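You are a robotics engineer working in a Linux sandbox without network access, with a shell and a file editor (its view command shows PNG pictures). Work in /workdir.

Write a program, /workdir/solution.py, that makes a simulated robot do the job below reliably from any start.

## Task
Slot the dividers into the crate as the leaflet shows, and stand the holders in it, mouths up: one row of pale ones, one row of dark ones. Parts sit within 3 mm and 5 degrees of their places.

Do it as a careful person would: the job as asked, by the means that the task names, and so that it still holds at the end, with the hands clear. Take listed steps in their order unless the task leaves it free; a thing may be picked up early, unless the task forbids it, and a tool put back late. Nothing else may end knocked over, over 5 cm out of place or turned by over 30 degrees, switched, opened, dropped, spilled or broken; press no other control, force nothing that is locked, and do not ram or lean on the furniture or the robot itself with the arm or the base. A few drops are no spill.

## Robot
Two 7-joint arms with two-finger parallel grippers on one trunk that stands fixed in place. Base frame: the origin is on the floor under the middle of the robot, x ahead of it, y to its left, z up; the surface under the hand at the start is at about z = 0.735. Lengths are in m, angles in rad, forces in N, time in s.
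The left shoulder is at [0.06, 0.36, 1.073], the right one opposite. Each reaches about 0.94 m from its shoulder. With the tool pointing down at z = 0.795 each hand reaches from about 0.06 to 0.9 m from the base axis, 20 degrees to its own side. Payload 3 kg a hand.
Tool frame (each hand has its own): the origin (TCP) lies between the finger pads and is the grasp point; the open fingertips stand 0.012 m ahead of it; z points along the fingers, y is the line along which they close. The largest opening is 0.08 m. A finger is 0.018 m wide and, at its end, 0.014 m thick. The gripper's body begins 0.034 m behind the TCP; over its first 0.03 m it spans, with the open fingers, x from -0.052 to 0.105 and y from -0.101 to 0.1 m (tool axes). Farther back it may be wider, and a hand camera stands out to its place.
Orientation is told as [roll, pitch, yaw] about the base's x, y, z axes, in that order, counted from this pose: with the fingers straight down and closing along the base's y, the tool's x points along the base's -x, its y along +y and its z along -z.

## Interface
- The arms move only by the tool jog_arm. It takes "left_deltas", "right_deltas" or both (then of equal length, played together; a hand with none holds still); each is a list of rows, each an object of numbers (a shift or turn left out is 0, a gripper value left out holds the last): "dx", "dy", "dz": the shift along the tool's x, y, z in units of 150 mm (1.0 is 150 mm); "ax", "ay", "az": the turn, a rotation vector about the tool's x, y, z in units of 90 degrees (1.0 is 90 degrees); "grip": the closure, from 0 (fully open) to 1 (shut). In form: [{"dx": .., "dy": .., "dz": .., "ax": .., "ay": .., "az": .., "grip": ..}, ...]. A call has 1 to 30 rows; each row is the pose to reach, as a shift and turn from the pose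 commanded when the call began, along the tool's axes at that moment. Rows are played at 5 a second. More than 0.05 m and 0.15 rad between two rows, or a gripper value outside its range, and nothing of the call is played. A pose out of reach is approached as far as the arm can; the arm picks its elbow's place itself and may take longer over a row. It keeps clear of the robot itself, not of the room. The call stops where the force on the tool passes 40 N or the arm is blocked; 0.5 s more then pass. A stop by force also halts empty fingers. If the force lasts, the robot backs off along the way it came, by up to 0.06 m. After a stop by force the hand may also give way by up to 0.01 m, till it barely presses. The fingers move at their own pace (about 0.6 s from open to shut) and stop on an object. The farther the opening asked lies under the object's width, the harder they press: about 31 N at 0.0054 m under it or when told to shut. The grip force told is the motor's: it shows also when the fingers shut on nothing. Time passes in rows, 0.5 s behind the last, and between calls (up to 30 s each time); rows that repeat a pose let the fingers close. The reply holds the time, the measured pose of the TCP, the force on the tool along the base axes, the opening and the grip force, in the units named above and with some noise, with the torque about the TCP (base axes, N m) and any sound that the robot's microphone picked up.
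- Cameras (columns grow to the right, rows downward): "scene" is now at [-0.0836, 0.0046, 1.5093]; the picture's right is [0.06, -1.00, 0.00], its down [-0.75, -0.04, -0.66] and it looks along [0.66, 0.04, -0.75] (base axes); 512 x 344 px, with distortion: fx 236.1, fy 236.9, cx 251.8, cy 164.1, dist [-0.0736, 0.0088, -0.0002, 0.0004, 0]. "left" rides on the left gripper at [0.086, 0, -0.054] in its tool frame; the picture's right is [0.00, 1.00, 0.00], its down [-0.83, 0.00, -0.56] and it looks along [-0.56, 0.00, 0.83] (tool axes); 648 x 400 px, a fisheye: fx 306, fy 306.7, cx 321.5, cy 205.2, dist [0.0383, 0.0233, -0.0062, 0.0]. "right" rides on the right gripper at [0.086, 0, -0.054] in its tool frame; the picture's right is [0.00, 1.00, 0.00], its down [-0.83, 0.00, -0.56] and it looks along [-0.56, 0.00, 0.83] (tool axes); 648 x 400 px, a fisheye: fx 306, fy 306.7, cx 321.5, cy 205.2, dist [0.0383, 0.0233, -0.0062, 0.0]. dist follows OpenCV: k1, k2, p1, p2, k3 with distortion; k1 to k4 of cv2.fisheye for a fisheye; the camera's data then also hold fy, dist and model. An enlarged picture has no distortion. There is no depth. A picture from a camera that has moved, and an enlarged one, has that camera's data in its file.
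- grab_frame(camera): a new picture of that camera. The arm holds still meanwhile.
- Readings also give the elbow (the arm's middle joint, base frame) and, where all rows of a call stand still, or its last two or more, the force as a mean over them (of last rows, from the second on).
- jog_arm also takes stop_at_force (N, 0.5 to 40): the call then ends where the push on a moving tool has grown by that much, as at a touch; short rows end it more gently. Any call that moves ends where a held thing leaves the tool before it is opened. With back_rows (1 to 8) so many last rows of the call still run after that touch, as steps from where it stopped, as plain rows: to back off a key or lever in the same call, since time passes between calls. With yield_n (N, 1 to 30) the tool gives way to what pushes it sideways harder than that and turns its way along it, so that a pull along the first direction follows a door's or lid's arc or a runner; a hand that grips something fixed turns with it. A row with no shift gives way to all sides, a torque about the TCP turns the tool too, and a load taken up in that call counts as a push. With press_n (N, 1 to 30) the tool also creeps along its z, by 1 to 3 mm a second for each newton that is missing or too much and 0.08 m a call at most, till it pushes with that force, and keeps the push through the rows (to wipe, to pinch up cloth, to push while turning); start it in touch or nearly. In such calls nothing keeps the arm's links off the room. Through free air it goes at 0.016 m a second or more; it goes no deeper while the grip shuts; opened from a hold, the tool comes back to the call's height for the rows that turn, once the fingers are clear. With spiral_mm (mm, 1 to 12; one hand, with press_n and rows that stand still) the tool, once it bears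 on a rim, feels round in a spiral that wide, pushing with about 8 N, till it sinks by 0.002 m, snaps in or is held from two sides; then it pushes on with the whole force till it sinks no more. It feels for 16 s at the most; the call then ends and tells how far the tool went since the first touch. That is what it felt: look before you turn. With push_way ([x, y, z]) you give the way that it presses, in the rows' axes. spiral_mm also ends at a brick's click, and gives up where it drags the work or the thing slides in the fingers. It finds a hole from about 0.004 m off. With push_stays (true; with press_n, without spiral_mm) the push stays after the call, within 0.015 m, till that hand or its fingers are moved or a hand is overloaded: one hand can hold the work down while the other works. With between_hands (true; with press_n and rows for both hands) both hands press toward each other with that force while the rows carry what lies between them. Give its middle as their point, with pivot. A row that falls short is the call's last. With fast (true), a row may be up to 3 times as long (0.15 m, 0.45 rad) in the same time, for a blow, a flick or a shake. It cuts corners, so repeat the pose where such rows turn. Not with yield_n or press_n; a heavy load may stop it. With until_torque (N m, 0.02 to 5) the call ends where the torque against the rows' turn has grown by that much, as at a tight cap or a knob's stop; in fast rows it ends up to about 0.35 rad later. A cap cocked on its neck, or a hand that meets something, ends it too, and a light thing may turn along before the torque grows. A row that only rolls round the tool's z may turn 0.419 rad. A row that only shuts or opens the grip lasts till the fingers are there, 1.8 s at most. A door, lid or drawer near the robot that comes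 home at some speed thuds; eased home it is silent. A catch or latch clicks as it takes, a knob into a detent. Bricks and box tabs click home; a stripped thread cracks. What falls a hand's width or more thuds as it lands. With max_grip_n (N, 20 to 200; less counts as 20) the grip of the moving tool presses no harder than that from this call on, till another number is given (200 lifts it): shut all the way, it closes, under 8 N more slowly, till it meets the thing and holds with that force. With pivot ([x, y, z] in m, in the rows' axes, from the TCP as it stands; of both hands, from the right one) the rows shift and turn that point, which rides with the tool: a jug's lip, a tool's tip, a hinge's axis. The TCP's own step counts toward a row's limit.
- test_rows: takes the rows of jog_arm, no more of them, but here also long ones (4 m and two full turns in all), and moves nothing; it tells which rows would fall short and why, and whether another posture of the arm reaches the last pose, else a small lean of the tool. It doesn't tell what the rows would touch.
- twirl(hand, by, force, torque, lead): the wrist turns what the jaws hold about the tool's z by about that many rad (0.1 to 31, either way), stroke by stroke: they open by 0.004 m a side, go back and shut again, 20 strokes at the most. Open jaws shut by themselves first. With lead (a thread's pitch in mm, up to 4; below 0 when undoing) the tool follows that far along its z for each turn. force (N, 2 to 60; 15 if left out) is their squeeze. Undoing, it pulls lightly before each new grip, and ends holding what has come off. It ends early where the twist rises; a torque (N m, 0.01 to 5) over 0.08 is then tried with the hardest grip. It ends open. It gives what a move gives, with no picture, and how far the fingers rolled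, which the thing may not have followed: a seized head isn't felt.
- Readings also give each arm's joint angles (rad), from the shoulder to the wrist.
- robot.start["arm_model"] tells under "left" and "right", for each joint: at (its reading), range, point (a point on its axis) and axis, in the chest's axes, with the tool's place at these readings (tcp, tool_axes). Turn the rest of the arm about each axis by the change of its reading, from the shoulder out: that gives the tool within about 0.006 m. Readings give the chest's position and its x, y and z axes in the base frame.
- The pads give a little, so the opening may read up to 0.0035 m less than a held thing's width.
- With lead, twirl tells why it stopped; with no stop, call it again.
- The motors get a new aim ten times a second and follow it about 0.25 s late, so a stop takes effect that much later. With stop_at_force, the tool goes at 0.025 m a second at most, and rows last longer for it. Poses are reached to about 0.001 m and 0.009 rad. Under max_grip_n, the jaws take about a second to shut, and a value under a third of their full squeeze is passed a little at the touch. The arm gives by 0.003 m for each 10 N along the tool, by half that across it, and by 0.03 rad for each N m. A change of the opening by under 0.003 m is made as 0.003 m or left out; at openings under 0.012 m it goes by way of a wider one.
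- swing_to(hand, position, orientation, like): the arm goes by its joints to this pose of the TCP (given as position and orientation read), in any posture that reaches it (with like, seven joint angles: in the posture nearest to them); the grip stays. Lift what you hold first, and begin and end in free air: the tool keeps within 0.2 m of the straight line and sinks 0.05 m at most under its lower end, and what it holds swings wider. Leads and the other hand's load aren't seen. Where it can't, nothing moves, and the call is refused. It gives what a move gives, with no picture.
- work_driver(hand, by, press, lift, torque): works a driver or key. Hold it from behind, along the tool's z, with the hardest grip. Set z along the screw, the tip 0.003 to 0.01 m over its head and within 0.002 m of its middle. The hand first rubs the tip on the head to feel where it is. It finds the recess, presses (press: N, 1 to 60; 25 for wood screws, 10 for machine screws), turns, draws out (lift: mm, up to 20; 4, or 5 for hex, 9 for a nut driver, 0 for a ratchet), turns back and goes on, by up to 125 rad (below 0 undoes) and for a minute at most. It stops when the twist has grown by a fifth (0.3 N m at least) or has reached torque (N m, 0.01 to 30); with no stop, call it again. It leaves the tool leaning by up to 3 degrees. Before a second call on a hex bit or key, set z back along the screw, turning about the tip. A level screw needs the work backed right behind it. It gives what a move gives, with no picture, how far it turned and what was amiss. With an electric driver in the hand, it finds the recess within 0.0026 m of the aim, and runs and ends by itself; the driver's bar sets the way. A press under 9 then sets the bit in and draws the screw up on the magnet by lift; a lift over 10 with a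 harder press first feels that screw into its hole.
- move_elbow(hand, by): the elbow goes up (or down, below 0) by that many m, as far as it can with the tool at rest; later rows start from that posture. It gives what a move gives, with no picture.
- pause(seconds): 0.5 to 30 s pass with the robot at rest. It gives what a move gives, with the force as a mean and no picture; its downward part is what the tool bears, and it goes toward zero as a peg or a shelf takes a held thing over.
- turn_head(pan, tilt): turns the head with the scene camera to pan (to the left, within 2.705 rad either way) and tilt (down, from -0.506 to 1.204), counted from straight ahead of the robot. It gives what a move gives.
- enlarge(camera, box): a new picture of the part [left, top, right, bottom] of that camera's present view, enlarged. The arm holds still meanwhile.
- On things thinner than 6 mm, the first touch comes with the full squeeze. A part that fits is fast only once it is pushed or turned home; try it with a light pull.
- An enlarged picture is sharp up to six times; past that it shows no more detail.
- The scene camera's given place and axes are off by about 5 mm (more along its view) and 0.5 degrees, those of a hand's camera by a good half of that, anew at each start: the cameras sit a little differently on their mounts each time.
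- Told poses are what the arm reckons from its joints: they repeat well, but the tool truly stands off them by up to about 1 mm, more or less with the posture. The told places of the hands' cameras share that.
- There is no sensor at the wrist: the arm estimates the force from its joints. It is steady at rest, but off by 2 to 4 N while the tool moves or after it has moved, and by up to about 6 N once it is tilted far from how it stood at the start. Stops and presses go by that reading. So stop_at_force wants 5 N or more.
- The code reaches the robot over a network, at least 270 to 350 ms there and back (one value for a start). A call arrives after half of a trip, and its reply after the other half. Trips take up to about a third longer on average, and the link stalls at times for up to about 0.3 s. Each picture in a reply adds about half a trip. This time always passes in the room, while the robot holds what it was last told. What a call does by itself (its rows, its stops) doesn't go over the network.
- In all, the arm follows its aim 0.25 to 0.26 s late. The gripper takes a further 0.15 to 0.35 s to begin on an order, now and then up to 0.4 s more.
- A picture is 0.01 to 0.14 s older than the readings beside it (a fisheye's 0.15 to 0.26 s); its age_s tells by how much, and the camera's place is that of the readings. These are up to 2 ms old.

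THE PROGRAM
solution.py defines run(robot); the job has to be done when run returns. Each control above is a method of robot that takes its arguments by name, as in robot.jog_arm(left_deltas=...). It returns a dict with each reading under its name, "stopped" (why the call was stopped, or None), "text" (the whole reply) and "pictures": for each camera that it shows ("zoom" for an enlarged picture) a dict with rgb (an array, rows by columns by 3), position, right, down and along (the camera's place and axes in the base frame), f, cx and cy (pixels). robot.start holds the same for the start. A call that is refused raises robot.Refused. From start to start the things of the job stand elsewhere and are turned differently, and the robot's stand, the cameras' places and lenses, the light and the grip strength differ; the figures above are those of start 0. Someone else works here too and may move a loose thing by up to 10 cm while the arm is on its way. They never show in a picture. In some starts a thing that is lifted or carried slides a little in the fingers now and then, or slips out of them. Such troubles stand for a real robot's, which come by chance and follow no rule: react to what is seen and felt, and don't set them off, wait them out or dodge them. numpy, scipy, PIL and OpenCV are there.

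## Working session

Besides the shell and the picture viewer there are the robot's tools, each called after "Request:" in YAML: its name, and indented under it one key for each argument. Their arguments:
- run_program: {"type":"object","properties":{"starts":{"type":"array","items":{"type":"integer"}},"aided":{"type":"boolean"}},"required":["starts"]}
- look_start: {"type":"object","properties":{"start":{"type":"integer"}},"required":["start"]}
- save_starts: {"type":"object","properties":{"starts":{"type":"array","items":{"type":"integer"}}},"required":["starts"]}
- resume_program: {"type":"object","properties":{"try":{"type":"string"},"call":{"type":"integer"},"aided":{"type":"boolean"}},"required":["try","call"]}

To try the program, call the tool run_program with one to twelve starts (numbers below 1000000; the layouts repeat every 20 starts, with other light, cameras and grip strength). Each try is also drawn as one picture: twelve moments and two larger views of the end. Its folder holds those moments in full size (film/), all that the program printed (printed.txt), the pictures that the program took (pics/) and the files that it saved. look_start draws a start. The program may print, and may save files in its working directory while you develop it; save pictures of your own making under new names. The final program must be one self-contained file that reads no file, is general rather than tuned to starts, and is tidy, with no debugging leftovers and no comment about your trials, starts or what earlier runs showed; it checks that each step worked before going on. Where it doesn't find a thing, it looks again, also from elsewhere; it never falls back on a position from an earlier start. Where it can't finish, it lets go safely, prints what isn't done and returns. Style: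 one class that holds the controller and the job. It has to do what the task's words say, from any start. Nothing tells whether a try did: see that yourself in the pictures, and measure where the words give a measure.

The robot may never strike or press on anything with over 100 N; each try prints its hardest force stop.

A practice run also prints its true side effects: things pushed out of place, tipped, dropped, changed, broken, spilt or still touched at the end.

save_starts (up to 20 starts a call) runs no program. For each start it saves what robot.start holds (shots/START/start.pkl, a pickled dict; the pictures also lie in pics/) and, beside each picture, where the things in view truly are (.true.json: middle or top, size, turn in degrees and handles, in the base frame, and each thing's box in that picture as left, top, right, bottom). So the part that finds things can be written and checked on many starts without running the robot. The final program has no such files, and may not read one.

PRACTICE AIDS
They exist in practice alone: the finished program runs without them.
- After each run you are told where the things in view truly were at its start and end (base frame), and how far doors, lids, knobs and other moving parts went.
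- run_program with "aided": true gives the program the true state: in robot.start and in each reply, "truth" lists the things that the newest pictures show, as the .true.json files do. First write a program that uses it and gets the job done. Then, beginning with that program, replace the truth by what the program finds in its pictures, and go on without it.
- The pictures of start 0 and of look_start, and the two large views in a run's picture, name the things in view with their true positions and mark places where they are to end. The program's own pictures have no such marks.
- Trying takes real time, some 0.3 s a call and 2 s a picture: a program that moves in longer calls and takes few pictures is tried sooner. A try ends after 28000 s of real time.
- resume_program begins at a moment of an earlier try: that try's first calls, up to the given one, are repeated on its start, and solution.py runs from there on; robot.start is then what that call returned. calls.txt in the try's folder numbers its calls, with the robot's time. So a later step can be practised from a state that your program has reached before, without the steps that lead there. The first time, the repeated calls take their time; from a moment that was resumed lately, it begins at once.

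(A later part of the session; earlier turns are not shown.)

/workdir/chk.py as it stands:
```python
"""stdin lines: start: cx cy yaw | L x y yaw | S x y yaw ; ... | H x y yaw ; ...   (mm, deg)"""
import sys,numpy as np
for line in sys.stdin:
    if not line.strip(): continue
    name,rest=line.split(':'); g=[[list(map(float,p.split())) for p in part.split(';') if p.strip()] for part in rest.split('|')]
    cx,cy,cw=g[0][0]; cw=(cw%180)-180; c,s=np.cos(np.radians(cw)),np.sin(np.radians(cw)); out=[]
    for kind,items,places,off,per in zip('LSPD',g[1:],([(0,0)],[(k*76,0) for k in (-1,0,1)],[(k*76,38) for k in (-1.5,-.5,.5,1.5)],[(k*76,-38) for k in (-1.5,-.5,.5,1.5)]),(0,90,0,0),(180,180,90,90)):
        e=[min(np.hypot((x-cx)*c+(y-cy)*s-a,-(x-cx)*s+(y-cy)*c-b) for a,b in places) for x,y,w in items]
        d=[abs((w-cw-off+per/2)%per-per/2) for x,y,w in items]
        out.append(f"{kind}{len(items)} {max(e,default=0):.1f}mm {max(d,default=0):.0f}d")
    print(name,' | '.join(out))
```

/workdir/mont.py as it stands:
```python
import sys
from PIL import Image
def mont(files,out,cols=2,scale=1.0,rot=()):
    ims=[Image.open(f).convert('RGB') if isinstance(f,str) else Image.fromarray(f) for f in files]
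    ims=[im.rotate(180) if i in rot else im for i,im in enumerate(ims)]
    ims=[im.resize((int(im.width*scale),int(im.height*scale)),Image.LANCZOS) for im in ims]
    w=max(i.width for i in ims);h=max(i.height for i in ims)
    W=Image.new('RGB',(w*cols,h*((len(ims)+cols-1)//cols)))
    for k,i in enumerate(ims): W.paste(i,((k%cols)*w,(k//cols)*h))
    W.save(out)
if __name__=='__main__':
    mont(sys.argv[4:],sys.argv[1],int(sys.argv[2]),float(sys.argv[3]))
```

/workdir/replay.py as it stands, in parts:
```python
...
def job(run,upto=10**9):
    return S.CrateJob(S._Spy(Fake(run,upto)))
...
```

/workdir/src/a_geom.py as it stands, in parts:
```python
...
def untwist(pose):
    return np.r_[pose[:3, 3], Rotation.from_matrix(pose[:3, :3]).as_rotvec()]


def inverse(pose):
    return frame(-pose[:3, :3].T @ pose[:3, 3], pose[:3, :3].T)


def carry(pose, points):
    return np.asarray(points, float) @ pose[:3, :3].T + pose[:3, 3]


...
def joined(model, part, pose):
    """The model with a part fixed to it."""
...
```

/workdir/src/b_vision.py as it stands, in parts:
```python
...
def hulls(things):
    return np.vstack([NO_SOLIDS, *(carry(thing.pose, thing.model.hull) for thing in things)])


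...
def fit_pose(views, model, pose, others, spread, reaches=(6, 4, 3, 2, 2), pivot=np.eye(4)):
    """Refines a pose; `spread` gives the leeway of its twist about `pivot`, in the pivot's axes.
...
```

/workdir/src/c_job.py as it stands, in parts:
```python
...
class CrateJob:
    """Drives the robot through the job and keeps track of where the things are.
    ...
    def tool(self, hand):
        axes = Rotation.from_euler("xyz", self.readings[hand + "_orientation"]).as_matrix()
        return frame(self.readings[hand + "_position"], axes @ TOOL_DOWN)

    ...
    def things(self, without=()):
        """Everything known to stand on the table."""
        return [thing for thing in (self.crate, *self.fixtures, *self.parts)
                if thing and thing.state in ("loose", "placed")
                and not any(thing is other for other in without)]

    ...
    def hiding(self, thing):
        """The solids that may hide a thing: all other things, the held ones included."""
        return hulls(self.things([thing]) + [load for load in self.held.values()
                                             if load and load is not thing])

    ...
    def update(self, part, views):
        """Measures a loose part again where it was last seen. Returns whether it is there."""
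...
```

```bash
cd /workdir && python3 chk.py <<'E'
54: 571 110 -102 | 571 110 -102 | 555 36 -12; 587 185 168 | 633 214 -102; 600 67 -102; 616 140 -102; 584 -10 -12 | 541 156 168; 558 231 -12; 528 81 168; 510 5 -12
57: 693 22 -82 | 693 22 -82 | 693 22 8; 683 98 -172 | 715 140 -82; 725 65 -172; 735 -10 -172; 747 -86 -172 | 650 55 8; 640 130 -82; 661 -20 -82; 672 -97 -82
58: 510 105 -86 | | 515 30 3; 506 181 4 | 542 221 3; 551 71 -87; 545 146 -177; 555 -6 93 | 470 142 94; 465 217 4; 475 66 -86; 480 -12 -176
59: 480 51 -88 | 480 51 -88 | 482 -24 2; 480 52 2; 478 127 -178 | 514 166 91; 519 14 -179; 517 92 91; 522 -62 92 | 441 86 1; 438 165 2; 443 13 -178; 446 -65 2
60: 640 -1 110 | 641 -1 -70 | 640 -1 -159; 614 70 -160 | 636 119 -159; 690 -23 -159; 663 48 -70; 716 -94 111 | 592 22 111; 566 93 21; 617 -49 20; 644 -121 -160
61: 534 105 -78 | 534 105 -78 | 550 31 12; 534 105 12; 519 180 12 | 549 224 -169; 564 150 -168; 580 76 -168; 596 0 102 | 489 134 12; 475 210 -78; 505 61 12; 520 -15 -78
62: 537 -25 -97 | 537 -25 -97 | 528 -101 173; 537 -25 173; 547 50 -7 | 589 84 -7; 579 8 -7; 570 -67 -97; 561 -145 83 | 514 93 -97; 504 17 -7; 495 -58 -7; 485 -133 83
E
for s in 54 59 61; do echo == $s; grep -E "\] check (pale|dark)|\] crate" runs/025_start$s/printed.txt | grep -B1 check | grep -v "^--" | tail -27 | sed -E 's/ l0.0 s0.[0-9]+//; s/ e\[[^]]*\]//; s/ [0-9]+s\]/]/' | grep -v "crate.*zzz" | cut -c1-120 | awk '/check/ || NR>16'; done
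```

```text
54 L1 0.0mm 0d | S2 0.7mm 0d | P4 2.1mm 0d | D4 2.1mm 0d
57 L1 0.0mm 0d | S2 0.9mm 0d | P4 1.0mm 0d | D4 1.1mm 0d
58 L0 0.0mm 0d | S2 1.3mm 1d | P4 2.1mm 1d | D4 1.8mm 0d
59 L1 0.0mm 0d | S3 1.2mm 0d | P4 1.7mm 1d | D4 1.7mm 1d
60 L1 1.0mm 0d | S2 0.4mm 1d | P4 1.7mm 1d | D4 0.8mm 1d
61 L1 0.0mm 0d | S3 1.0mm 0d | P4 1.8mm 1d | D4 2.3mm 0d
62 L1 0.0mm 0d | S3 0.9mm 0d | P4 2.2mm 0d | D4 0.9mm 0d
== 54
[201] check pale(0.632,0.212,0.802 y-102.2) fit[s0.83 n197] m[-0.5, 0.3, 0.0, 0.0, 0.0, -1.4]
[227] check pale(0.616,0.139,0.802 y-102.2) fit[s0.87 n189] m[-0.4, -0.1, 0.0, 0.0, 0.0, -5.6]
[254] check pale(0.585,-0.010,0.802 y-102.2) fit[s0.80 n187] m[0.6, -0.6, 0.0, 0.0, 0.0, 0.7]
[282] check pale(0.600,0.064,0.802 y-102.2) fit[s0.86 n190] m[-1.3, -0.2, 0.0, 0.0, 0.0, 2.7]
[308] check dark(0.558,0.229,0.802 y-12.2) fit[s0.76 n196] m[-0.9, -0.2, 0.0, 0.0, 0.0, -6.1]
[335] check dark(0.511,0.006,0.802 y-102.2) fit[s0.70 n188] m[1.2, 0.0, 0.0, 0.0, 0.0, -4.3]
[362] check dark(0.542,0.155,0.802 y-12.1) fit[s0.73 n191] m[-0.3, -1.0, 0.0, 0.0, 0.0, -6.5]
[412] check dark(0.526,0.081,0.802 y-102.1) fit[s0.80 n183] m[0.3, 1.5, 0.0, 0.0, 0.0, -2.8]
[417] crate crate(0.571,0.110,0.770 y-102.1) 0.7083 m[0.2, 0.2, -0.2, 0.5, -0.2, -1.7]
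[417] check dark(0.558,0.229,0.802 y-12.2) fit[s0.75 n315] m[-0.9, -0.3, 0.0, 0.0, 0.0, -2.8]
[417] check dark(0.510,0.006,0.802 y-102.2) fit[s0.76 n368] m[1.7, 0.2, 0.0, 0.0, 0.0, -2.4]
[417] check pale(0.584,-0.010,0.802 y-102.2) fit[s0.80 n376] m[1.0, -0.7, 0.0, 0.0, 0.0, -3.7]
[417] check pale(0.616,0.139,0.802 y-102.2) fit[s0.83 n369] m[-0.4, -0.2, 0.0, 0.0, 0.0, -5.7]
[417] check pale(0.632,0.213,0.802 y-102.2) fit[s0.84 n343] m[-0.5, 0.5, 0.0, 0.0, 0.0, -3.4]
[417] check dark(0.542,0.155,0.802 y-12.2) fit[s0.73 n384] m[-0.3, -1.2, 0.0, 0.0, 0.0, -4.9]
[417] check dark(0.526,0.081,0.802 y-102.2) fit[s0.76 n377] m[-0.3, 1.6, 0.0, 0.0, 0.0, -1.4]
[417] check pale(0.600,0.065,0.802 y-102.2) fit[s0.85 n337] m[-1.2, -0.5, 0.0, 0.0, 0.0, 0.5]
== 59
[349] check dark(0.445,-0.064,0.802 y1.7) fit[s0.66 n184] m[-0.9, 1.0, 0.0, 0.0, 0.0, 2.1]
[376] check dark(0.438,0.164,0.802 y1.7) fit[s0.74 n180] m[-0.6, 0.1, 0.0, 0.0, 0.0, 10.8]
[402] check dark(0.440,0.088,0.802 y-88.3) fit[s0.79 n173] m[2.1, 0.4, 0.0, 0.0, 0.0, -3.3]
[428] check dark(0.442,0.012,0.802 y-88.4) fit[s0.83 n169] m[-0.5, 0.3, 0.0, 0.0, 0.0, 4.3]
[432] check pale(0.516,0.089,0.802 y-88.3) fit[s0.56 n355] m[1.9, 1.0, 0.0, 0.0, 0.0, 11.1]
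[432] check pale(0.514,0.165,0.802 y-88.3) fit[s0.84 n328] m[-2.0, -0.2, 0.0, 0.0, 0.0, -2.1]
[432] check pale(0.518,0.013,0.802 y-88.3) fit[s0.82 n330] m[-0.8, 0.9, 0.0, 0.0, 0.0, -1.5]
[432] check dark(0.445,-0.065,0.802 y1.7) fit[s0.73 n364] m[-2.4, 0.9, 0.0, 0.0, 0.0, 8.3]
[432] check dark(0.442,0.011,0.802 y-88.3) fit[s0.72 n347] m[-2.1, 0.1, 0.0, 0.0, 0.0, 3.6]
[432] check pale(0.521,-0.063,0.802 y-88.3) fit[s0.79 n362] m[-0.1, 1.5, 0.0, 0.0, 0.0, -0.4]
[432] check dark(0.438,0.163,0.802 y1.7) fit[s0.74 n322] m[-2.4, -0.5, 0.0, 0.0, 0.0, 11.0]
[432] check dark(0.440,0.087,0.802 y-88.3) fit[s0.70 n369] m[-0.0, -0.0, 0.0, 0.0, 0.0, -8.7]
[460] crate crate(0.480,0.051,0.770 y-88.3) 0.7892 m[0.2, -0.3, -0.1, -0.2, 0.6, 0.3]
[460] check dark(0.446,-0.064,0.802 y-88.3) fit[s0.72 n182] m[1.3, 0.5, 0.0, 0.0, 0.0, 3.2]
[464] crate crate(0.480,0.051,0.770 y-88.3) 0.6673 m[-0.2, -0.4, -0.2, 0.5, 0.0, -1.6]
[464] check pale(0.517,0.090,0.802 y-88.4) fit[s0.81 n330] m[-1.6, 0.4, 0.0, 0.0, 0.0, -7.6]
[464] check pale(0.515,0.166,0.802 y-88.4) fit[s0.78 n367] m[-0.3, -0.6, 0.0, 0.0, 0.0, 2.3]
[464] check pale(0.519,0.014,0.802 y-88.4) fit[s0.80 n350] m[0.6, 0.3, 0.0, 0.0, 0.0, -1.3]
[464] check dark(0.445,-0.064,0.802 y-88.4) fit[s0.66 n329] m[1.9, 0.7, 0.0, 0.0, 0.0, 11.2]
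[464] check dark(0.443,0.012,0.802 y-88.4) fit[s0.70 n370] m[-0.7, 0.1, 0.0, 0.0, 0.0, 3.0]
[464] check pale(0.521,-0.062,0.802 y-88.4) fit[s0.81 n333] m[0.8, 1.0, 0.0, 0.0, 0.0, 1.8]
[464] check dark(0.439,0.164,0.802 y1.6) fit[s0.68 n372] m[-0.5, -0.2, 0.0, 0.0, 0.0, 9.7]
[464] check dark(0.441,0.088,0.802 y-88.4) fit[s0.71 n347] m[1.8, 0.1, 0.0, 0.0, 0.0, -5.7]
== 61
[200] check pale(0.548,0.224,0.802 y-78.2) fit[s0.85 n182] m[1.0, 0.5, 0.0, 0.0, 0.0, -6.0]
[222] check pale(0.564,0.150,0.802 y-78.2) fit[s0.86 n171] m[0.2, 0.3, 0.0, 0.0, 0.0, 4.7]
[245] check pale(0.596,0.001,0.802 y-78.2) fit[s0.82 n212] m[1.6, 0.3, 0.0, 0.0, 0.0, 0.3]
[272] check pale(0.579,0.075,0.802 y-78.2) fit[s0.76 n196] m[0.1, 1.4, 0.0, 0.0, 0.0, -2.8]
[299] check dark(0.522,-0.014,0.802 y-78.2) fit[s0.76 n214] m[0.3, -0.7, 0.0, 0.0, 0.0, -4.2]
[322] check dark(0.474,0.209,0.802 y-78.1) fit[s0.75 n179] m[-0.4, 1.4, 0.0, 0.0, 0.0, 5.0]
[348] check dark(0.489,0.134,0.802 y-78.1) fit[s0.77 n174] m[0.6, -0.5, 0.0, 0.0, 0.0, -1.2]
[370] check dark(0.505,0.060,0.802 y-78.2) fit[s0.82 n174] m[-0.5, 0.5, 0.0, 0.0, 0.0, 3.4]
[374] crate crate(0.534,0.105,0.770 y-78.2) 0.7420 m[0.4, 0.0, -0.0, 0.8, -0.2, 1.1]
[374] check dark(0.521,-0.015,0.802 y-78.1) fit[s0.80 n345] m[0.8, -0.3, 0.0, 0.0, 0.0, 0.8]
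[374] check dark(0.474,0.208,0.802 y-78.1) fit[s0.76 n322] m[-1.0, 1.3, 0.0, 0.0, 0.0, 1.3]
[374] check pale(0.564,0.150,0.802 y-78.1) fit[s0.86 n352] m[-0.2, 0.2, 0.0, 0.0, 0.0, 1.9]
[374] check pale(0.579,0.075,0.802 y-78.1) fit[s0.86 n330] m[-0.3, 1.3, 0.0, 0.0, 0.0, -1.4]
[374] check pale(0.595,0.001,0.802 y-78.1) fit[s0.80 n363] m[1.9, 0.8, 0.0, 0.0, 0.0, -3.5]
[374] check pale(0.548,0.224,0.802 y-78.1) fit[s0.88 n314] m[0.8, 0.6, 0.0, 0.0, 0.0, -7.6]
[374] check dark(0.489,0.134,0.802 y-78.1) fit[s0.75 n367] m[0.1, -0.8, 0.0, 0.0, 0.0, -5.1]
[374] check dark(0.505,0.060,0.802 y-78.1) fit[s0.77 n345] m[-0.9, 0.5, 0.0, 0.0, 0.0, 7.7]
```

```bash
cd /workdir && cat > t40.py <<'E'
from replay import *
import io,contextlib
out=[]
for run in sys.argv[1:]:
    j=job(run+'/'); S.CrateJob.trace=lambda *a:None; S._snap=lambda j:None
    rec={}
    def off(j,hand,place,tool,height):
        load=j.held[hand]; rel=S.inverse(j.crate.pose@place)@tool@load.grasp
        to=(S.inverse(j.crate.pose@place)@tool)[:3,:3]
        wall=S.inverse(load.grip.pose)  # express in the part's frame: gripped wall is -y
        return np.r_[S.carry(rel,(0,0,0))[:2],S.carry(rel,(0,0,0.1175))[:2]]*1000
    sight0=S.CrateJob.sight; insert0=S.CrateJob.insert; check0=S.CrateJob.check
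    cur={}
    def insert(j,hand,place):
        cur.clear(); cur.update(place=place,hand=hand,seen=[],load=j.held[hand]); return insert0(j,hand,place)
    def sight(j,hand):
        r=sight0(j,hand)
        if r and j.held[hand].kind in S.HOLDERS: cur['seen'].append(off(j,hand,cur['place'],r[0],0)); cur['flip']=j.held[hand].grip.pose[0,0]; cur['crate']=cur.get('crate',[])+[j.crate.pose.copy()]
        return r
    def check(j,part,views):
        if part.kind in S.HOLDERS and cur.get('load') is part:
            place=j.crate.pose@cur['place']
            fit=S.fit_pose(views,part.model,place,j.hiding(part),(0.003,0.003,0,0,0,0.05))
            miss=S.untwist(S.inverse(place)@fit.pose)[:2]*1000
            cr=np.array([S.untwist(S.inverse(c@cur['place'])@place)[:2]*1000 for c in cur['crate']])
            out.append(dict(run=run,hand=cur['hand'],kind=part.kind,flip=cur['flip'],seen=np.array(cur['seen'][-3:]),miss=miss,crate=cr[-3:],place=cur['place']))
            cur.clear()
        return check0(j,part,views)
    S.CrateJob.sight,S.CrateJob.insert,S.CrateJob.check=sight,insert,check
    try:
        with contextlib.redirect_stdout(io.StringIO()): j.run()
    except End as e: print(run,'end',e)
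    S.CrateJob.sight,S.CrateJob.insert,S.CrateJob.check=sight0,insert0,check0
    pickle.dump(out,open(f'tmp/acc_{sys.argv[1]}.pkl','wb'))
E
export OPENBLAS_NUM_THREADS=1; (python3 t40.py 025_start54 025_start57 025_start58 025_start59 > tmp/a.txt 2>&1 &) ; timeout 560 python3 t40.py 025_start61 025_start62 025_start63 > tmp/b.txt 2>&1; cat tmp/a.txt tmp/b.txt; ls tmp/acc_*
```

```text
tmp/acc_025_start54.pkl
tmp/acc_025_start61.pkl
```

```bash
cd /workdir && sleep 100; cat tmp/a.txt; cat > t41.py <<'E'
import pickle,glob,numpy as np
np.set_printoptions(precision=1,suppress=True,linewidth=200,floatmode='fixed')
d=[r for f in glob.glob('tmp/acc_*') for r in pickle.load(open(f,'rb'))]
print(len(d))
for r in d[:24]: print(r['run'][-2:],r['hand'][0],r['kind'][0],int(r['flip']),'high',r['seen'][0],'20',r['seen'][1],'0',r['seen'][2],'final',r['miss'],'crate',r['crate'].ravel())
M=np.array([r['miss'] for r in d]); S=np.array([r['seen'] for r in d]); C=np.array([r['crate'] for r in d]); F=np.array([r['flip'] for r in d])
np.set_printoptions(precision=2)
print('final mean',M.mean(0),'sd',M.std(0),'mean*flip',(M*F[:,None]).mean(0),'rms',np.sqrt((M**2).sum(1).mean()),'max',np.linalg.norm(M,axis=1).max())
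for k in range(3):
    for name,P in (('foot',S[:,k,:2]),('mid',(S[:,k,:2]+S[:,k,2:])/2),('top',S[:,k,2:])):
        E=M-P; print(k,name,'sd pred',P.std(0),'resid mean',E.mean(0),'flipmean',(E*F[:,None]).mean(0),'sd',E.std(0),'corr',[round(float(np.corrcoef(M[:,a],P[:,a])[0,1]),2) for a in (0,1)])
E
python3 t41.py
```

```text
49
54 l p -1 high [ 0.4 -0.2  0.7  0.2] 20 [-0.8  0.1 -0.5  0.5] 0 [-0.8  0.6 -0.6  0.5] final [-0.5  0.3] crate [ 0.7 -0.4 -0.2  0.1  0.2  0.0]
54 l p -1 high [ 0.5  0.0  0.2 -0.2] 20 [-0.1 -0.3 -0.4 -1.1] 0 [-0.4 -1.1 -0.5 -1.3] final [-0.4 -0.1] crate [ 0.2 -0.0 -0.1 -0.5 -0.2 -0.4]
54 r p 1 high [ 0.1 -0.4  0.4 -0.5] 20 [ 0.5 -0.4  0.6 -0.3] 0 [-0.2  0.3  0.1 -0.0] final [ 0.6 -0.6] crate [-0.1 -0.4 -0.0  0.3  0.1 -0.1]
54 l p -1 high [0.2 0.1 0.1 0.0] 20 [-0.8  0.4 -1.1 -0.4] 0 [-1.3  0.2 -1.0 -0.6] final [-1.3 -0.2] crate [ 0.0 -0.7 -0.4 -0.5 -0.4 -0.5]
54 l d -1 high [ 0.6 -0.7  0.7 -0.2] 20 [ 0.0 -0.1  0.0  0.3] 0 [-0.0 -0.3  0.0 -0.1] final [-0.2  0.9] crate [-0.1 -0.1 -0.3  0.2 -0.2 -0.0]
54 r d 1 high [ 0.2 -0.2  0.3 -0.2] 20 [ 0.8 -0.1  1.0 -0.2] 0 [ 0.1 -0.1  0.3 -0.1] final [1.2 0.0] crate [0.2 0.0 0.2 0.2 0.2 0.7]
54 l d -1 high [-0.6 -0.5 -0.0 -0.1] 20 [-1.1 -0.6 -0.8  0.3] 0 [-0.5 -0.7 -0.9 -0.6] final [-1.0  0.3] crate [-0.2  0.2 -0.3  0.1 -0.3  0.2]
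54 l d -1 high [0.6 0.7 0.6 1.6] 20 [0.1 0.6 0.1 0.9] 0 [0.3 2.1 0.6 1.7] final [0.3 1.5] crate [ 0.1  0.0 -0.3 -0.3 -0.4 -0.3]
57 l p -1 high [0.3 0.7 0.5 1.5] 20 [-0.1  0.3  0.2  0.8] 0 [0.3 1.4 0.4 1.2] final [0.8 0.6] crate [ 0.0 -0.0 -0.1 -0.4  0.0 -0.4]
57 r p 1 high [-0.1 -0.1 -0.3  0.0] 20 [-0.3  0.3 -0.2  0.4] 0 [ 0.1  0.7 -0.1  0.5] final [-0.3  0.6] crate [0.1 0.1 0.2 0.4 0.2 0.6]
57 l p -1 high [ 0.3 -0.5  0.1  0.1] 20 [-0.8 -0.3 -1.1 -0.8] 0 [-0.9  0.0 -0.3 -0.7] final [ 0.4 -0.1] crate [-0.1  0.1 -0.4 -0.1 -0.6 -0.0]
57 l p -1 high [-0.0  0.0  0.7  0.1] 20 [-0.8  0.5 -0.4  0.2] 0 [-0.5  0.4 -0.2 -0.3] final [-0.5  0.2] crate [ 0.4  0.0  0.1  0.0  0.0 -0.2]
57 r d 1 high [ 0.1  0.5 -0.2  0.2] 20 [1.0 0.7 0.4 0.4] 0 [0.3 0.3 0.2 0.0] final [0.0 0.5] crate [-0.0  0.3 -0.2  0.2  0.1  0.0]
57 l d -1 high [ 0.4 -0.0  0.1  0.1] 20 [ 0.3 -0.2 -0.4 -0.1] 0 [ 0.1 -0.2 -0.4 -0.0] final [0.1 0.2] crate [ 0.2 -0.1 -0.2 -0.1 -0.2 -0.2]
57 l d -1 high [ 0.2 -0.8  0.5 -0.7] 20 [-0.7 -0.3  0.1 -0.3] 0 [-1.7  0.1 -0.4  0.3] final [0.0 0.1] crate [ 0.0  0.3  0.1 -0.2  0.1 -0.2]
57 l d -1 high [-0.2  0.3 -0.5 -0.0] 20 [ 0.1  0.5 -0.9  0.0] 0 [-0.5  1.3 -0.8  0.5] final [0.3 1.0] crate [-0.2  0.0 -0.8 -0.6 -0.7 -0.5]
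58 l p -1 high [-0.4 -0.1  0.2  0.5] 20 [ 1.4 -0.5  0.4 -0.2] 0 [ 1.7 -0.7  0.5 -0.8] final [ 0.5 -0.7] crate [-0.1  0.5 -0.1  0.0 -0.4  0.3]
58 r p 1 high [-0.7 -0.2 -1.1  0.2] 20 [-1.1  0.1 -1.4  0.1] 0 [-0.8  0.5 -0.9  0.3] final [-0.3 -0.6] crate [-0.2 -0.1 -0.1  0.5 -0.2  0.4]
58 l p -1 high [-0.6  0.1  0.1  0.5] 20 [-0.9  0.1 -0.4 -0.9] 0 [-1.8 -0.2 -0.6 -0.6] final [-0.3 -0.3] crate [-0.0  0.1 -0.1  0.3 -0.4  0.2]
58 l p -1 high [-0.5  0.3  0.1  0.0] 20 [-0.5  0.1 -0.3 -0.7] 0 [-0.7  0.5 -0.3 -0.2] final [-0.4  0.3] crate [ 0.2  0.1  0.1 -0.2 -0.2 -0.1]
58 l d -1 high [-0.6 -0.3 -0.6  0.0] 20 [-0.5 -0.7 -0.5 -0.2] 0 [ 0.2 -1.2  0.1 -1.2] final [ 0.4 -0.0] crate [ 0.1  0.1 -0.4  0.1 -0.6 -0.1]
58 l d -1 high [-0.4 -0.1 -0.7  0.3] 20 [-0.2  0.0 -0.5  0.2] 0 [0.6 0.5 0.1 0.3] final [-0.6  0.1] crate [0.3 0.2 0.6 0.0 2.0 0.2]
58 r d 1 high [-0.3 -0.6 -0.2 -0.5] 20 [0.2 0.8 0.6 0.4] 0 [1.2 0.8 1.1 0.6] final [1.0 0.5] crate [ 0.4 -0.2 -0.1  0.3  0.1  0.6]
58 l d -1 high [-0.1  0.0 -0.3  0.2] 20 [-0.5  0.7 -0.9  0.6] 0 [-0.9  0.4 -0.6  0.1] final [-0.5  0.2] crate [ 0.1 -0.0 -0.3  0.3 -0.4 -0.4]
final mean [0.15 0.28] sd [0.71 0.50] mean*flip [ 0.11 -0.23] rms 0.9202240973159235 max 2.169296352758365
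0 foot sd pred [0.41 0.41] resid mean [0.18 0.32] flipmean [ 0.11 -0.23] sd [0.68 0.51] corr [0.36, 0.39]
0 mid sd pred [0.40 0.43] resid mean [0.13 0.24] flipmean [ 0.12 -0.15] sd [0.70 0.52] corr [0.3, 0.37]
0 top sd pred [0.47 0.50] resid mean [0.08 0.15] flipmean [ 0.14 -0.08] sd [0.77 0.59] corr [0.2, 0.31]
1 foot sd pred [1.05 0.55] resid mean [0.14 0.15] flipmean [-0.08 -0.17] sd [0.89 0.45] corr [0.54, 0.63]
1 mid sd pred [1.00 0.46] resid mean [0.11 0.18] flipmean [-0.10 -0.22] sd [0.85 0.38] corr [0.55, 0.68]
1 top sd pred [1.01 0.51] resid mean [0.08 0.22] flipmean [-0.12 -0.28] sd [0.89 0.48] corr [0.52, 0.55]
2 foot sd pred [1.19 0.71] resid mean [ 0.24 -0.03] flipmean [-0.14 -0.11] sd [0.89 0.50] corr [0.67, 0.72]
2 mid sd pred [0.98 0.62] resid mean [0.19 0.10] flipmean [-0.11 -0.22] sd [0.68 0.43] corr [0.72, 0.72]
2 top sd pred [0.82 0.60] resid mean [0.15 0.24] flipmean [-0.07 -0.34] sd [0.56 0.48] corr [0.74, 0.64]
```

```bash
cd /workdir && cat > t42.py <<'E'
from replay import *
import io,contextlib,copy
real=sys.stdout
for run in sys.argv[1:]:
    j=job(run+'/'); S.CrateJob.trace=lambda *a:None; S._snap=lambda j:None
    up0=S.CrateJob.update_crate; ml0=S.CrateJob.measure_load; z0=S.CrateJob.zoom_on; rows=[]; zs=[]; saved=[]
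    def up(j,views):
        crate=j.crate; model=crate.model
        div=[p for p in j.parts if p.state=='placed' and p.kind not in S.HOLDERS]
        for p in div: model=S.joined(model,p.model,p.place)
        others=S.hulls(j.things([crate,*div])+[l for l in j.held.values() if l])
        n=sum(p.state=='placed' for p in j.parts)
        if n>=7:
            fit=S.fit_pose(views,model,crate.pose,others,S.NEARLY_FLAT,(8,5,3,2,2))
            rows.append((j.robot.n,n,len(views),fit.score,fit.count,*(fit.errors[[0,1,5]]*1000),*(S.untwist(S.inverse(crate.pose)@fit.pose)[[0,1,5]]*1000)))
        return up0(j,views)
    def z(j,thing,camera='scene'):
        v=z0(j,thing,camera); zs.append(v); del zs[:-2]; return v
    def ml(j,hand,own):
        r=ml0(j,hand,own); n=sum(p.state=='placed' for p in j.parts)
        if n in (4,11):
            saved[:]=[s for s in saved if s[0]!=n]+[(n,copy.deepcopy({k:v for k,v in vars(j).items() if k!='robot'}),list(zs))]
        return r
    S.CrateJob.update_crate,S.CrateJob.measure_load,S.CrateJob.zoom_on=up,ml,z
    j.robot.r.upto=434 if run.endswith('63') else 10**9
    try:
        with contextlib.redirect_stdout(io.StringIO()): j.run()
    except End as e: pass
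    S.CrateJob.update_crate,S.CrateJob.measure_load,S.CrateJob.zoom_on=up0,ml0,z0
    pickle.dump((rows,saved),open(f'tmp/cr_{run}.pkl','wb'))
E
export OPENBLAS_NUM_THREADS=1; (python3 t42.py 025_start54 025_start58 025_start59 > tmp/a.txt 2>&1 &) ; timeout 560 python3 t42.py 025_start63 025_start61 025_start62 > tmp/b.txt 2>&1; sleep 45; cat tmp/a.txt tmp/b.txt; ls -la tmp/cr_*
```

```text
-rw-r--r-- 1 agent agent 48301037 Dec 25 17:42 tmp/cr_025_start54.pkl
-rw-r--r-- 1 agent agent 48290144 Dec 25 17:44 tmp/cr_025_start58.pkl
-rw-r--r-- 1 agent agent 48331731 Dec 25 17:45 tmp/cr_025_start59.pkl
-rw-r--r-- 1 agent agent 48292747 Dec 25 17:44 tmp/cr_025_start61.pkl
-rw-r--r-- 1 agent agent 48287020 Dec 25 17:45 tmp/cr_025_start62.pkl
-rw-r--r-- 1 agent agent 48298778 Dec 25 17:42 tmp/cr_025_start63.pkl
```

```bash
cd /workdir && cat > t43.py <<'E'
from replay import *
import glob
np.set_printoptions(precision=2,suppress=True,linewidth=200)
allr=[]
for f in sorted(glob.glob('tmp/cr_*')):
    rows,saved=pickle.load(open(f,'rb')); R=np.array(rows)
    own=R[R[:,2]==1]; print(f[-6:-4],'own: min score',own[:,3].min().round(2),'count min/med',own[:,4].min().round(),np.median(own[:,4]).round(),'err max',own[:,5:8].max(0),'med',np.median(own[:,5:8],0))
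    for r in R:
        if r[2]>1 or r[3]<0.68 or r[5]>0.55: print('    ',r)
    for n,state,views in saved:
        j=S.CrateJob.__new__(S.CrateJob); vars(j).update(state)
        res=[]
        for p in j.parts:
            if p.state=='placed' and (n==4 or p.kind in S.HOLDERS):
                place=j.crate.pose@p.place
                fit=S.fit_pose(views,p.model,place,j.hiding(p),(0.003,0.003,0,0,0,0.05)); m=S.untwist(S.inverse(place)@fit.pose)
                res.append(f"{p.kind[0]}{round(p.place[0,3]*1000)} s{fit.score:.2f} n{fit.count:.0f} ({m[0]*1000:.1f},{m[1]*1000:.1f})")
        print('   ',n,[v.camera for v in views],'; '.join(res))
E
python3 t43.py
```

```text
54 own: min score 0.24 count min/med 22.0 399.0 err max [10.    0.44  7.97] med [0.19 0.15 1.66]
     [371.    11.     1.     0.7  180.24   0.86   0.2    2.51  -0.13   0.3   -3.19]
     [375.    11.     1.     0.7  180.32   0.79   0.21   2.59  -0.15   0.03   1.55]
     [379.    11.     1.     0.7  178.33   0.75   0.21   2.71  -0.2   -0.31   0.86]
     [383.    11.     1.     0.73  42.12   9.9    0.27   5.01  -0.75   0.6   -7.51]
     [387.    11.     1.     0.41  50.34   9.93   0.25   6.82  -0.08  -0.1    7.53]
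     [393.    11.     1.     0.24 176.34   2.     0.44   7.97  -0.66  -0.67  -2.7 ]
     [395.    11.     2.     0.23 677.23   0.74   0.85   2.93  -5.04   0.15  15.49]
     [399.    11.     1.     0.64 182.4    0.71   0.23   2.96  -0.71  -1.87  -3.83]
     [403.    11.     1.     0.79  41.71   1.54   0.25   4.77   0.4    0.39  -1.95]
     [407.    11.     1.     0.78  22.06  10.     0.24   7.52  -0.    -0.08   2.39]
     [412.    12.     1.     0.78 105.65   0.93   0.23   2.54  -0.55  -0.49   4.9 ]
     [417.    12.     2.     0.71 390.45   0.21   0.14   1.16   0.21   0.22  -1.69]
    4 ['right', 'scene'] l0 s0.87 n356 (0.4,-0.4); s0 s0.91 n188 (-0.8,0.3); s-76 s0.86 n194 (-0.1,0.5); s76 s0.89 n195 (-0.7,0.4)
    11 ['right', 'scene'] d-114 s0.56 n72 (-0.8,-0.7); d114 s0.68 n336 (1.3,0.1); p114 s0.81 n337 (0.1,-0.9); p-38 s0.77 n39 (-2.8,-0.6); p-114 s0.63 n27 (-1.7,-0.5); d-38 s0.01 n1 (0.1,0.0); p38 s0.69 n99 (-3.3,-0.8)
58 own: min score 0.73 count min/med 24.0 278.0 err max [10.    0.37  6.24] med [0.23 0.18 1.71]
     [314.     9.     1.     0.77 219.81   0.78   0.16   1.65  -0.47  -0.88   0.09]
     [318.     9.     1.     0.8  218.18   0.76   0.16   1.63   0.27  -0.    -0.15]
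     [322.     9.     1.     0.79  46.12   9.94   0.32   3.85  -0.19   0.02  -3.36]
     [326.     9.     1.     0.73  82.18   9.6    0.33   3.67  -1.31  -0.23  -1.31]
     [368.    11.     1.     0.78 185.78   0.79   0.18   2.19  -1.58  -1.2    1.74]
     [372.    11.     1.     0.83 149.05   0.81   0.22   2.57   0.22   0.43  -2.22]
     [376.    11.     1.     0.77  62.25   1.66   0.21   3.96   0.42  -0.27  -0.02]
     [380.    11.     1.     0.78  23.79  10.     0.25   6.24  -0.     0.55   3.11]
     [385.    12.     1.     0.84 107.03   0.64   0.2    2.14  -0.27  -0.29  -3.05]
     [389.    12.     2.     0.71 410.51   0.2    0.14   1.17   0.3    0.52   1.42]
    4 ['right', 'scene'] l0 s0.84 n380 (-0.7,0.5); s-76 s0.83 n157 (0.9,0.8); s0 s0.92 n181 (0.9,0.9); s76 s0.92 n184 (0.9,0.4)
    11 ['right', 'scene'] p-38 s0.52 n47 (-0.8,-1.0); p114 s0.80 n242 (-0.3,-0.0); p38 s0.72 n139 (-1.9,1.1); p-114 s0.58 n95 (0.4,1.1); d-114 s0.69 n163 (-0.1,-0.3); d114 s0.77 n251 (1.2,0.8); d-38 s0.43 n12 (-1.1,-0.3)
59 own: min score 0.68 count min/med 23.0 289.0 err max [10.    0.62  6.98] med [0.22 0.18 1.55]
     [385.    10.     1.     0.75 195.15   0.89   0.17   1.9    0.73  -0.57  -4.13]
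     [389.    10.     1.     0.75 205.43   0.81   0.17   1.83  -0.08  -0.14   1.  ]
     [393.    10.     1.     0.74  41.67   9.82   0.37   4.59  -1.08   0.1   -1.98]
     [397.    10.     1.     0.78  23.34  10.     0.62   6.75  -0.     0.46   4.97]
     [411.    11.     1.     0.73 184.07   0.88   0.21   2.56  -0.39  -0.27   1.29]
     [415.    11.     1.     0.75 162.01   0.82   0.22   2.53   0.49   0.16  -3.57]
     [419.    11.     1.     0.75  39.75   9.85   0.23   4.41  -0.89   0.25  -0.59]
     [423.    11.     1.     0.76  23.29  10.     0.28   6.98  -0.     0.34   7.25]
     [428.    12.     1.     0.82 106.99   0.68   0.21   2.23   0.87  -0.52  -5.39]
     [432.    12.     2.     0.67 414.91   0.23   0.17   1.17   1.37  -0.01   0.56]
     [464.    12.     2.     0.67 474.35   0.21   0.15   1.17  -0.15  -0.35  -1.62]
    4 ['right', 'scene'] l0 s0.86 n353 (-0.7,0.4); s0 s0.89 n197 (2.5,0.4); s76 s0.92 n186 (0.8,0.5); s-76 s0.86 n177 (0.6,0.5)
    11 ['left', 'scene'] p-38 s0.87 n296 (-0.4,0.7); p-114 s0.83 n271 (0.3,-0.4); p38 s0.80 n191 (1.7,0.5); d38 s0.70 n276 (0.7,-0.1); p114 s0.70 n95 (4.1,1.2); d-114 s0.75 n286 (0.0,-0.2); d-38 s0.74 n387 (2.5,-0.2)
61 own: min score 0.62 count min/med 23.0 204.0 err max [10.    0.4   7.02] med [0.24 0.21 1.87]
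     [331.    10.     1.     0.82 202.2    0.84   0.16   1.69  -0.37  -0.29   0.29]
     [335.    10.     1.     0.85 200.98   0.91   0.16   1.69   0.07  -0.08  -0.03]
     [339.    10.     1.     0.78  39.36   9.98   0.35   5.17  -0.25   0.08  -5.83]
     [343.    10.     1.     0.79  77.49   0.88   0.34   3.86   1.11   0.15   2.63]
     [357.    11.     1.     0.76 182.38   0.7    0.21   2.6    0.03  -0.16  -0.04]
     [361.    11.     1.     0.62  91.43   2.17   0.2    3.8    3.53  -0.5    9.51]
     [365.    11.     1.     0.76  23.28  10.     0.28   7.02   0.01   0.93  -9.15]
     [370.    12.     1.     0.81 105.04   0.67   0.22   2.41  -3.93  -0.14  -0.86]
     [374.    12.     2.     0.74 408.41   0.19   0.14   1.15   0.38   0.01   1.07]
    4 ['right', 'scene'] l0 s0.87 n369 (0.4,-0.1); s-76 s0.85 n168 (0.2,0.6); s0 s0.90 n190 (0.4,0.6); s76 s0.91 n192 (0.2,0.3)
    11 ['right', 'scene'] d114 s0.75 n243 (0.5,-0.4); d-114 s0.67 n208 (-0.7,0.2); p-38 s0.50 n23 (-0.9,0.1); p38 s0.77 n93 (-1.0,1.2); p114 s0.83 n172 (0.9,0.5); p-114 s0.54 n102 (0.6,-0.1); d-38 s0.44 n15 (0.2,0.3)
62 own: min score 0.62 count min/med 38.0 243.0 err max [9.92 0.55 7.12] med [0.23 0.2  1.89]
     [386.    10.     1.     0.77 209.11   0.92   0.16   1.72   0.01  -0.29   0.36]
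     [390.    10.     1.     0.76  38.6    9.92   0.36   4.5   -0.69  -0.08  -4.14]
     [394.    10.     1.     0.77  38.     9.59   0.55   5.88  -0.77   0.63   9.45]
     [408.    11.     1.     0.76 163.56   0.78   0.22   2.63  -0.27  -0.26  -1.49]
     [412.    11.     1.     0.71  46.     9.86   0.26   4.92  -0.77   0.01  -5.39]
     [416.    11.     1.     0.62  57.29   9.8    0.27   7.12   0.33   0.11  14.97]
     [421.    12.     1.     0.81 106.69   0.68   0.2    2.3    0.69  -0.32  -9.05]
     [425.    12.     2.     0.68 427.65   0.22   0.15   1.16   0.48   0.31   0.98]
    4 ['right', 'scene'] l0 s0.87 n366 (-0.2,0.4); s76 s0.90 n194 (0.2,0.4); s0 s0.89 n193 (0.1,0.5); s-76 s0.89 n175 (0.2,0.7)
    11 ['right', 'scene'] d-38 s0.68 n17 (0.0,0.1); p38 s0.77 n99 (-1.7,0.8); p-114 s0.80 n68 (-2.4,1.3); p-38 s0.83 n67 (-2.1,0.6); d114 s0.62 n281 (-0.7,-0.6); p114 s0.65 n221 (1.2,0.3); d-114 s0.00 n0 (-0.1,1.9)
63 own: min score 0.53 count min/med 23.0 209.0 err max [10.    0.48  6.91] med [0.51 0.19 1.75]
     [353.    10.     1.     0.78 217.08   0.62   0.16   1.58   0.03  -0.41   1.5 ]
     [357.    10.     1.     0.8  212.43   0.72   0.16   1.58   0.12   0.04   0.41]
     [361.    10.     1.     0.79  39.2    1.66   0.33   4.19   0.55   0.38  -2.34]
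     [365.    10.     1.     0.82  79.86   0.86   0.3    3.39   0.14  -0.44   0.53]
     [370.    10.     1.     0.8  207.56   0.82   0.16   1.63  -0.85   0.2    0.55]
     [374.    10.     1.     0.8  212.3    0.66   0.16   1.56   0.02   0.15   0.8 ]
     [378.    10.     1.     0.81  92.27   1.68   0.29   3.17   0.52  -0.29  -1.7 ]
     [382.    10.     1.     0.83  45.15   9.87   0.48   4.88  -0.11   0.15   1.69]
     [396.    11.     1.     0.77 183.67   0.68   0.19   2.25  -0.55  -0.35   1.18]
     [400.    11.     1.     0.76 183.38   0.68   0.18   2.19   0.08   0.21  -0.3 ]
     [404.    11.     1.     0.78  90.62   1.65   0.18   3.44   0.28  -0.31  -0.05]
     [408.    11.     1.     0.74  23.36  10.     0.26   6.91  -0.     0.44   2.77]
     [413.    12.     1.     0.77 105.38   0.7    0.21   2.36  -0.14  -0.1   -4.23]
     [417.    12.     2.     0.61 458.66   0.28   0.15   1.25   1.93   0.17   1.8 ]
     [427.     7.     1.     0.53 180.12   1.34   0.2    2.69  -2.16  -0.25  -3.73]
     [431.     7.     1.     0.56 208.62   1.37   0.19   2.1    0.69   0.84   6.79]
    4 ['right', 'scene'] l0 s0.87 n364 (0.2,0.7); s-76 s0.88 n134 (0.9,0.3); s0 s0.92 n164 (0.9,0.1); s76 s0.85 n189 (0.6,0.2)
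    11 ['right', 'scene'] p-114 s0.83 n86 (0.9,0.8); d114 s0.69 n227 (-0.8,0.1); p38 s0.76 n73 (-1.1,0.4); d-38 s0.65 n50 (0.1,-0.7); p114 s0.76 n179 (0.1,0.7); d-114 s0.76 n178 (-0.6,0.1); p-38 s0.65 n20 (-0.4,0.7)
```

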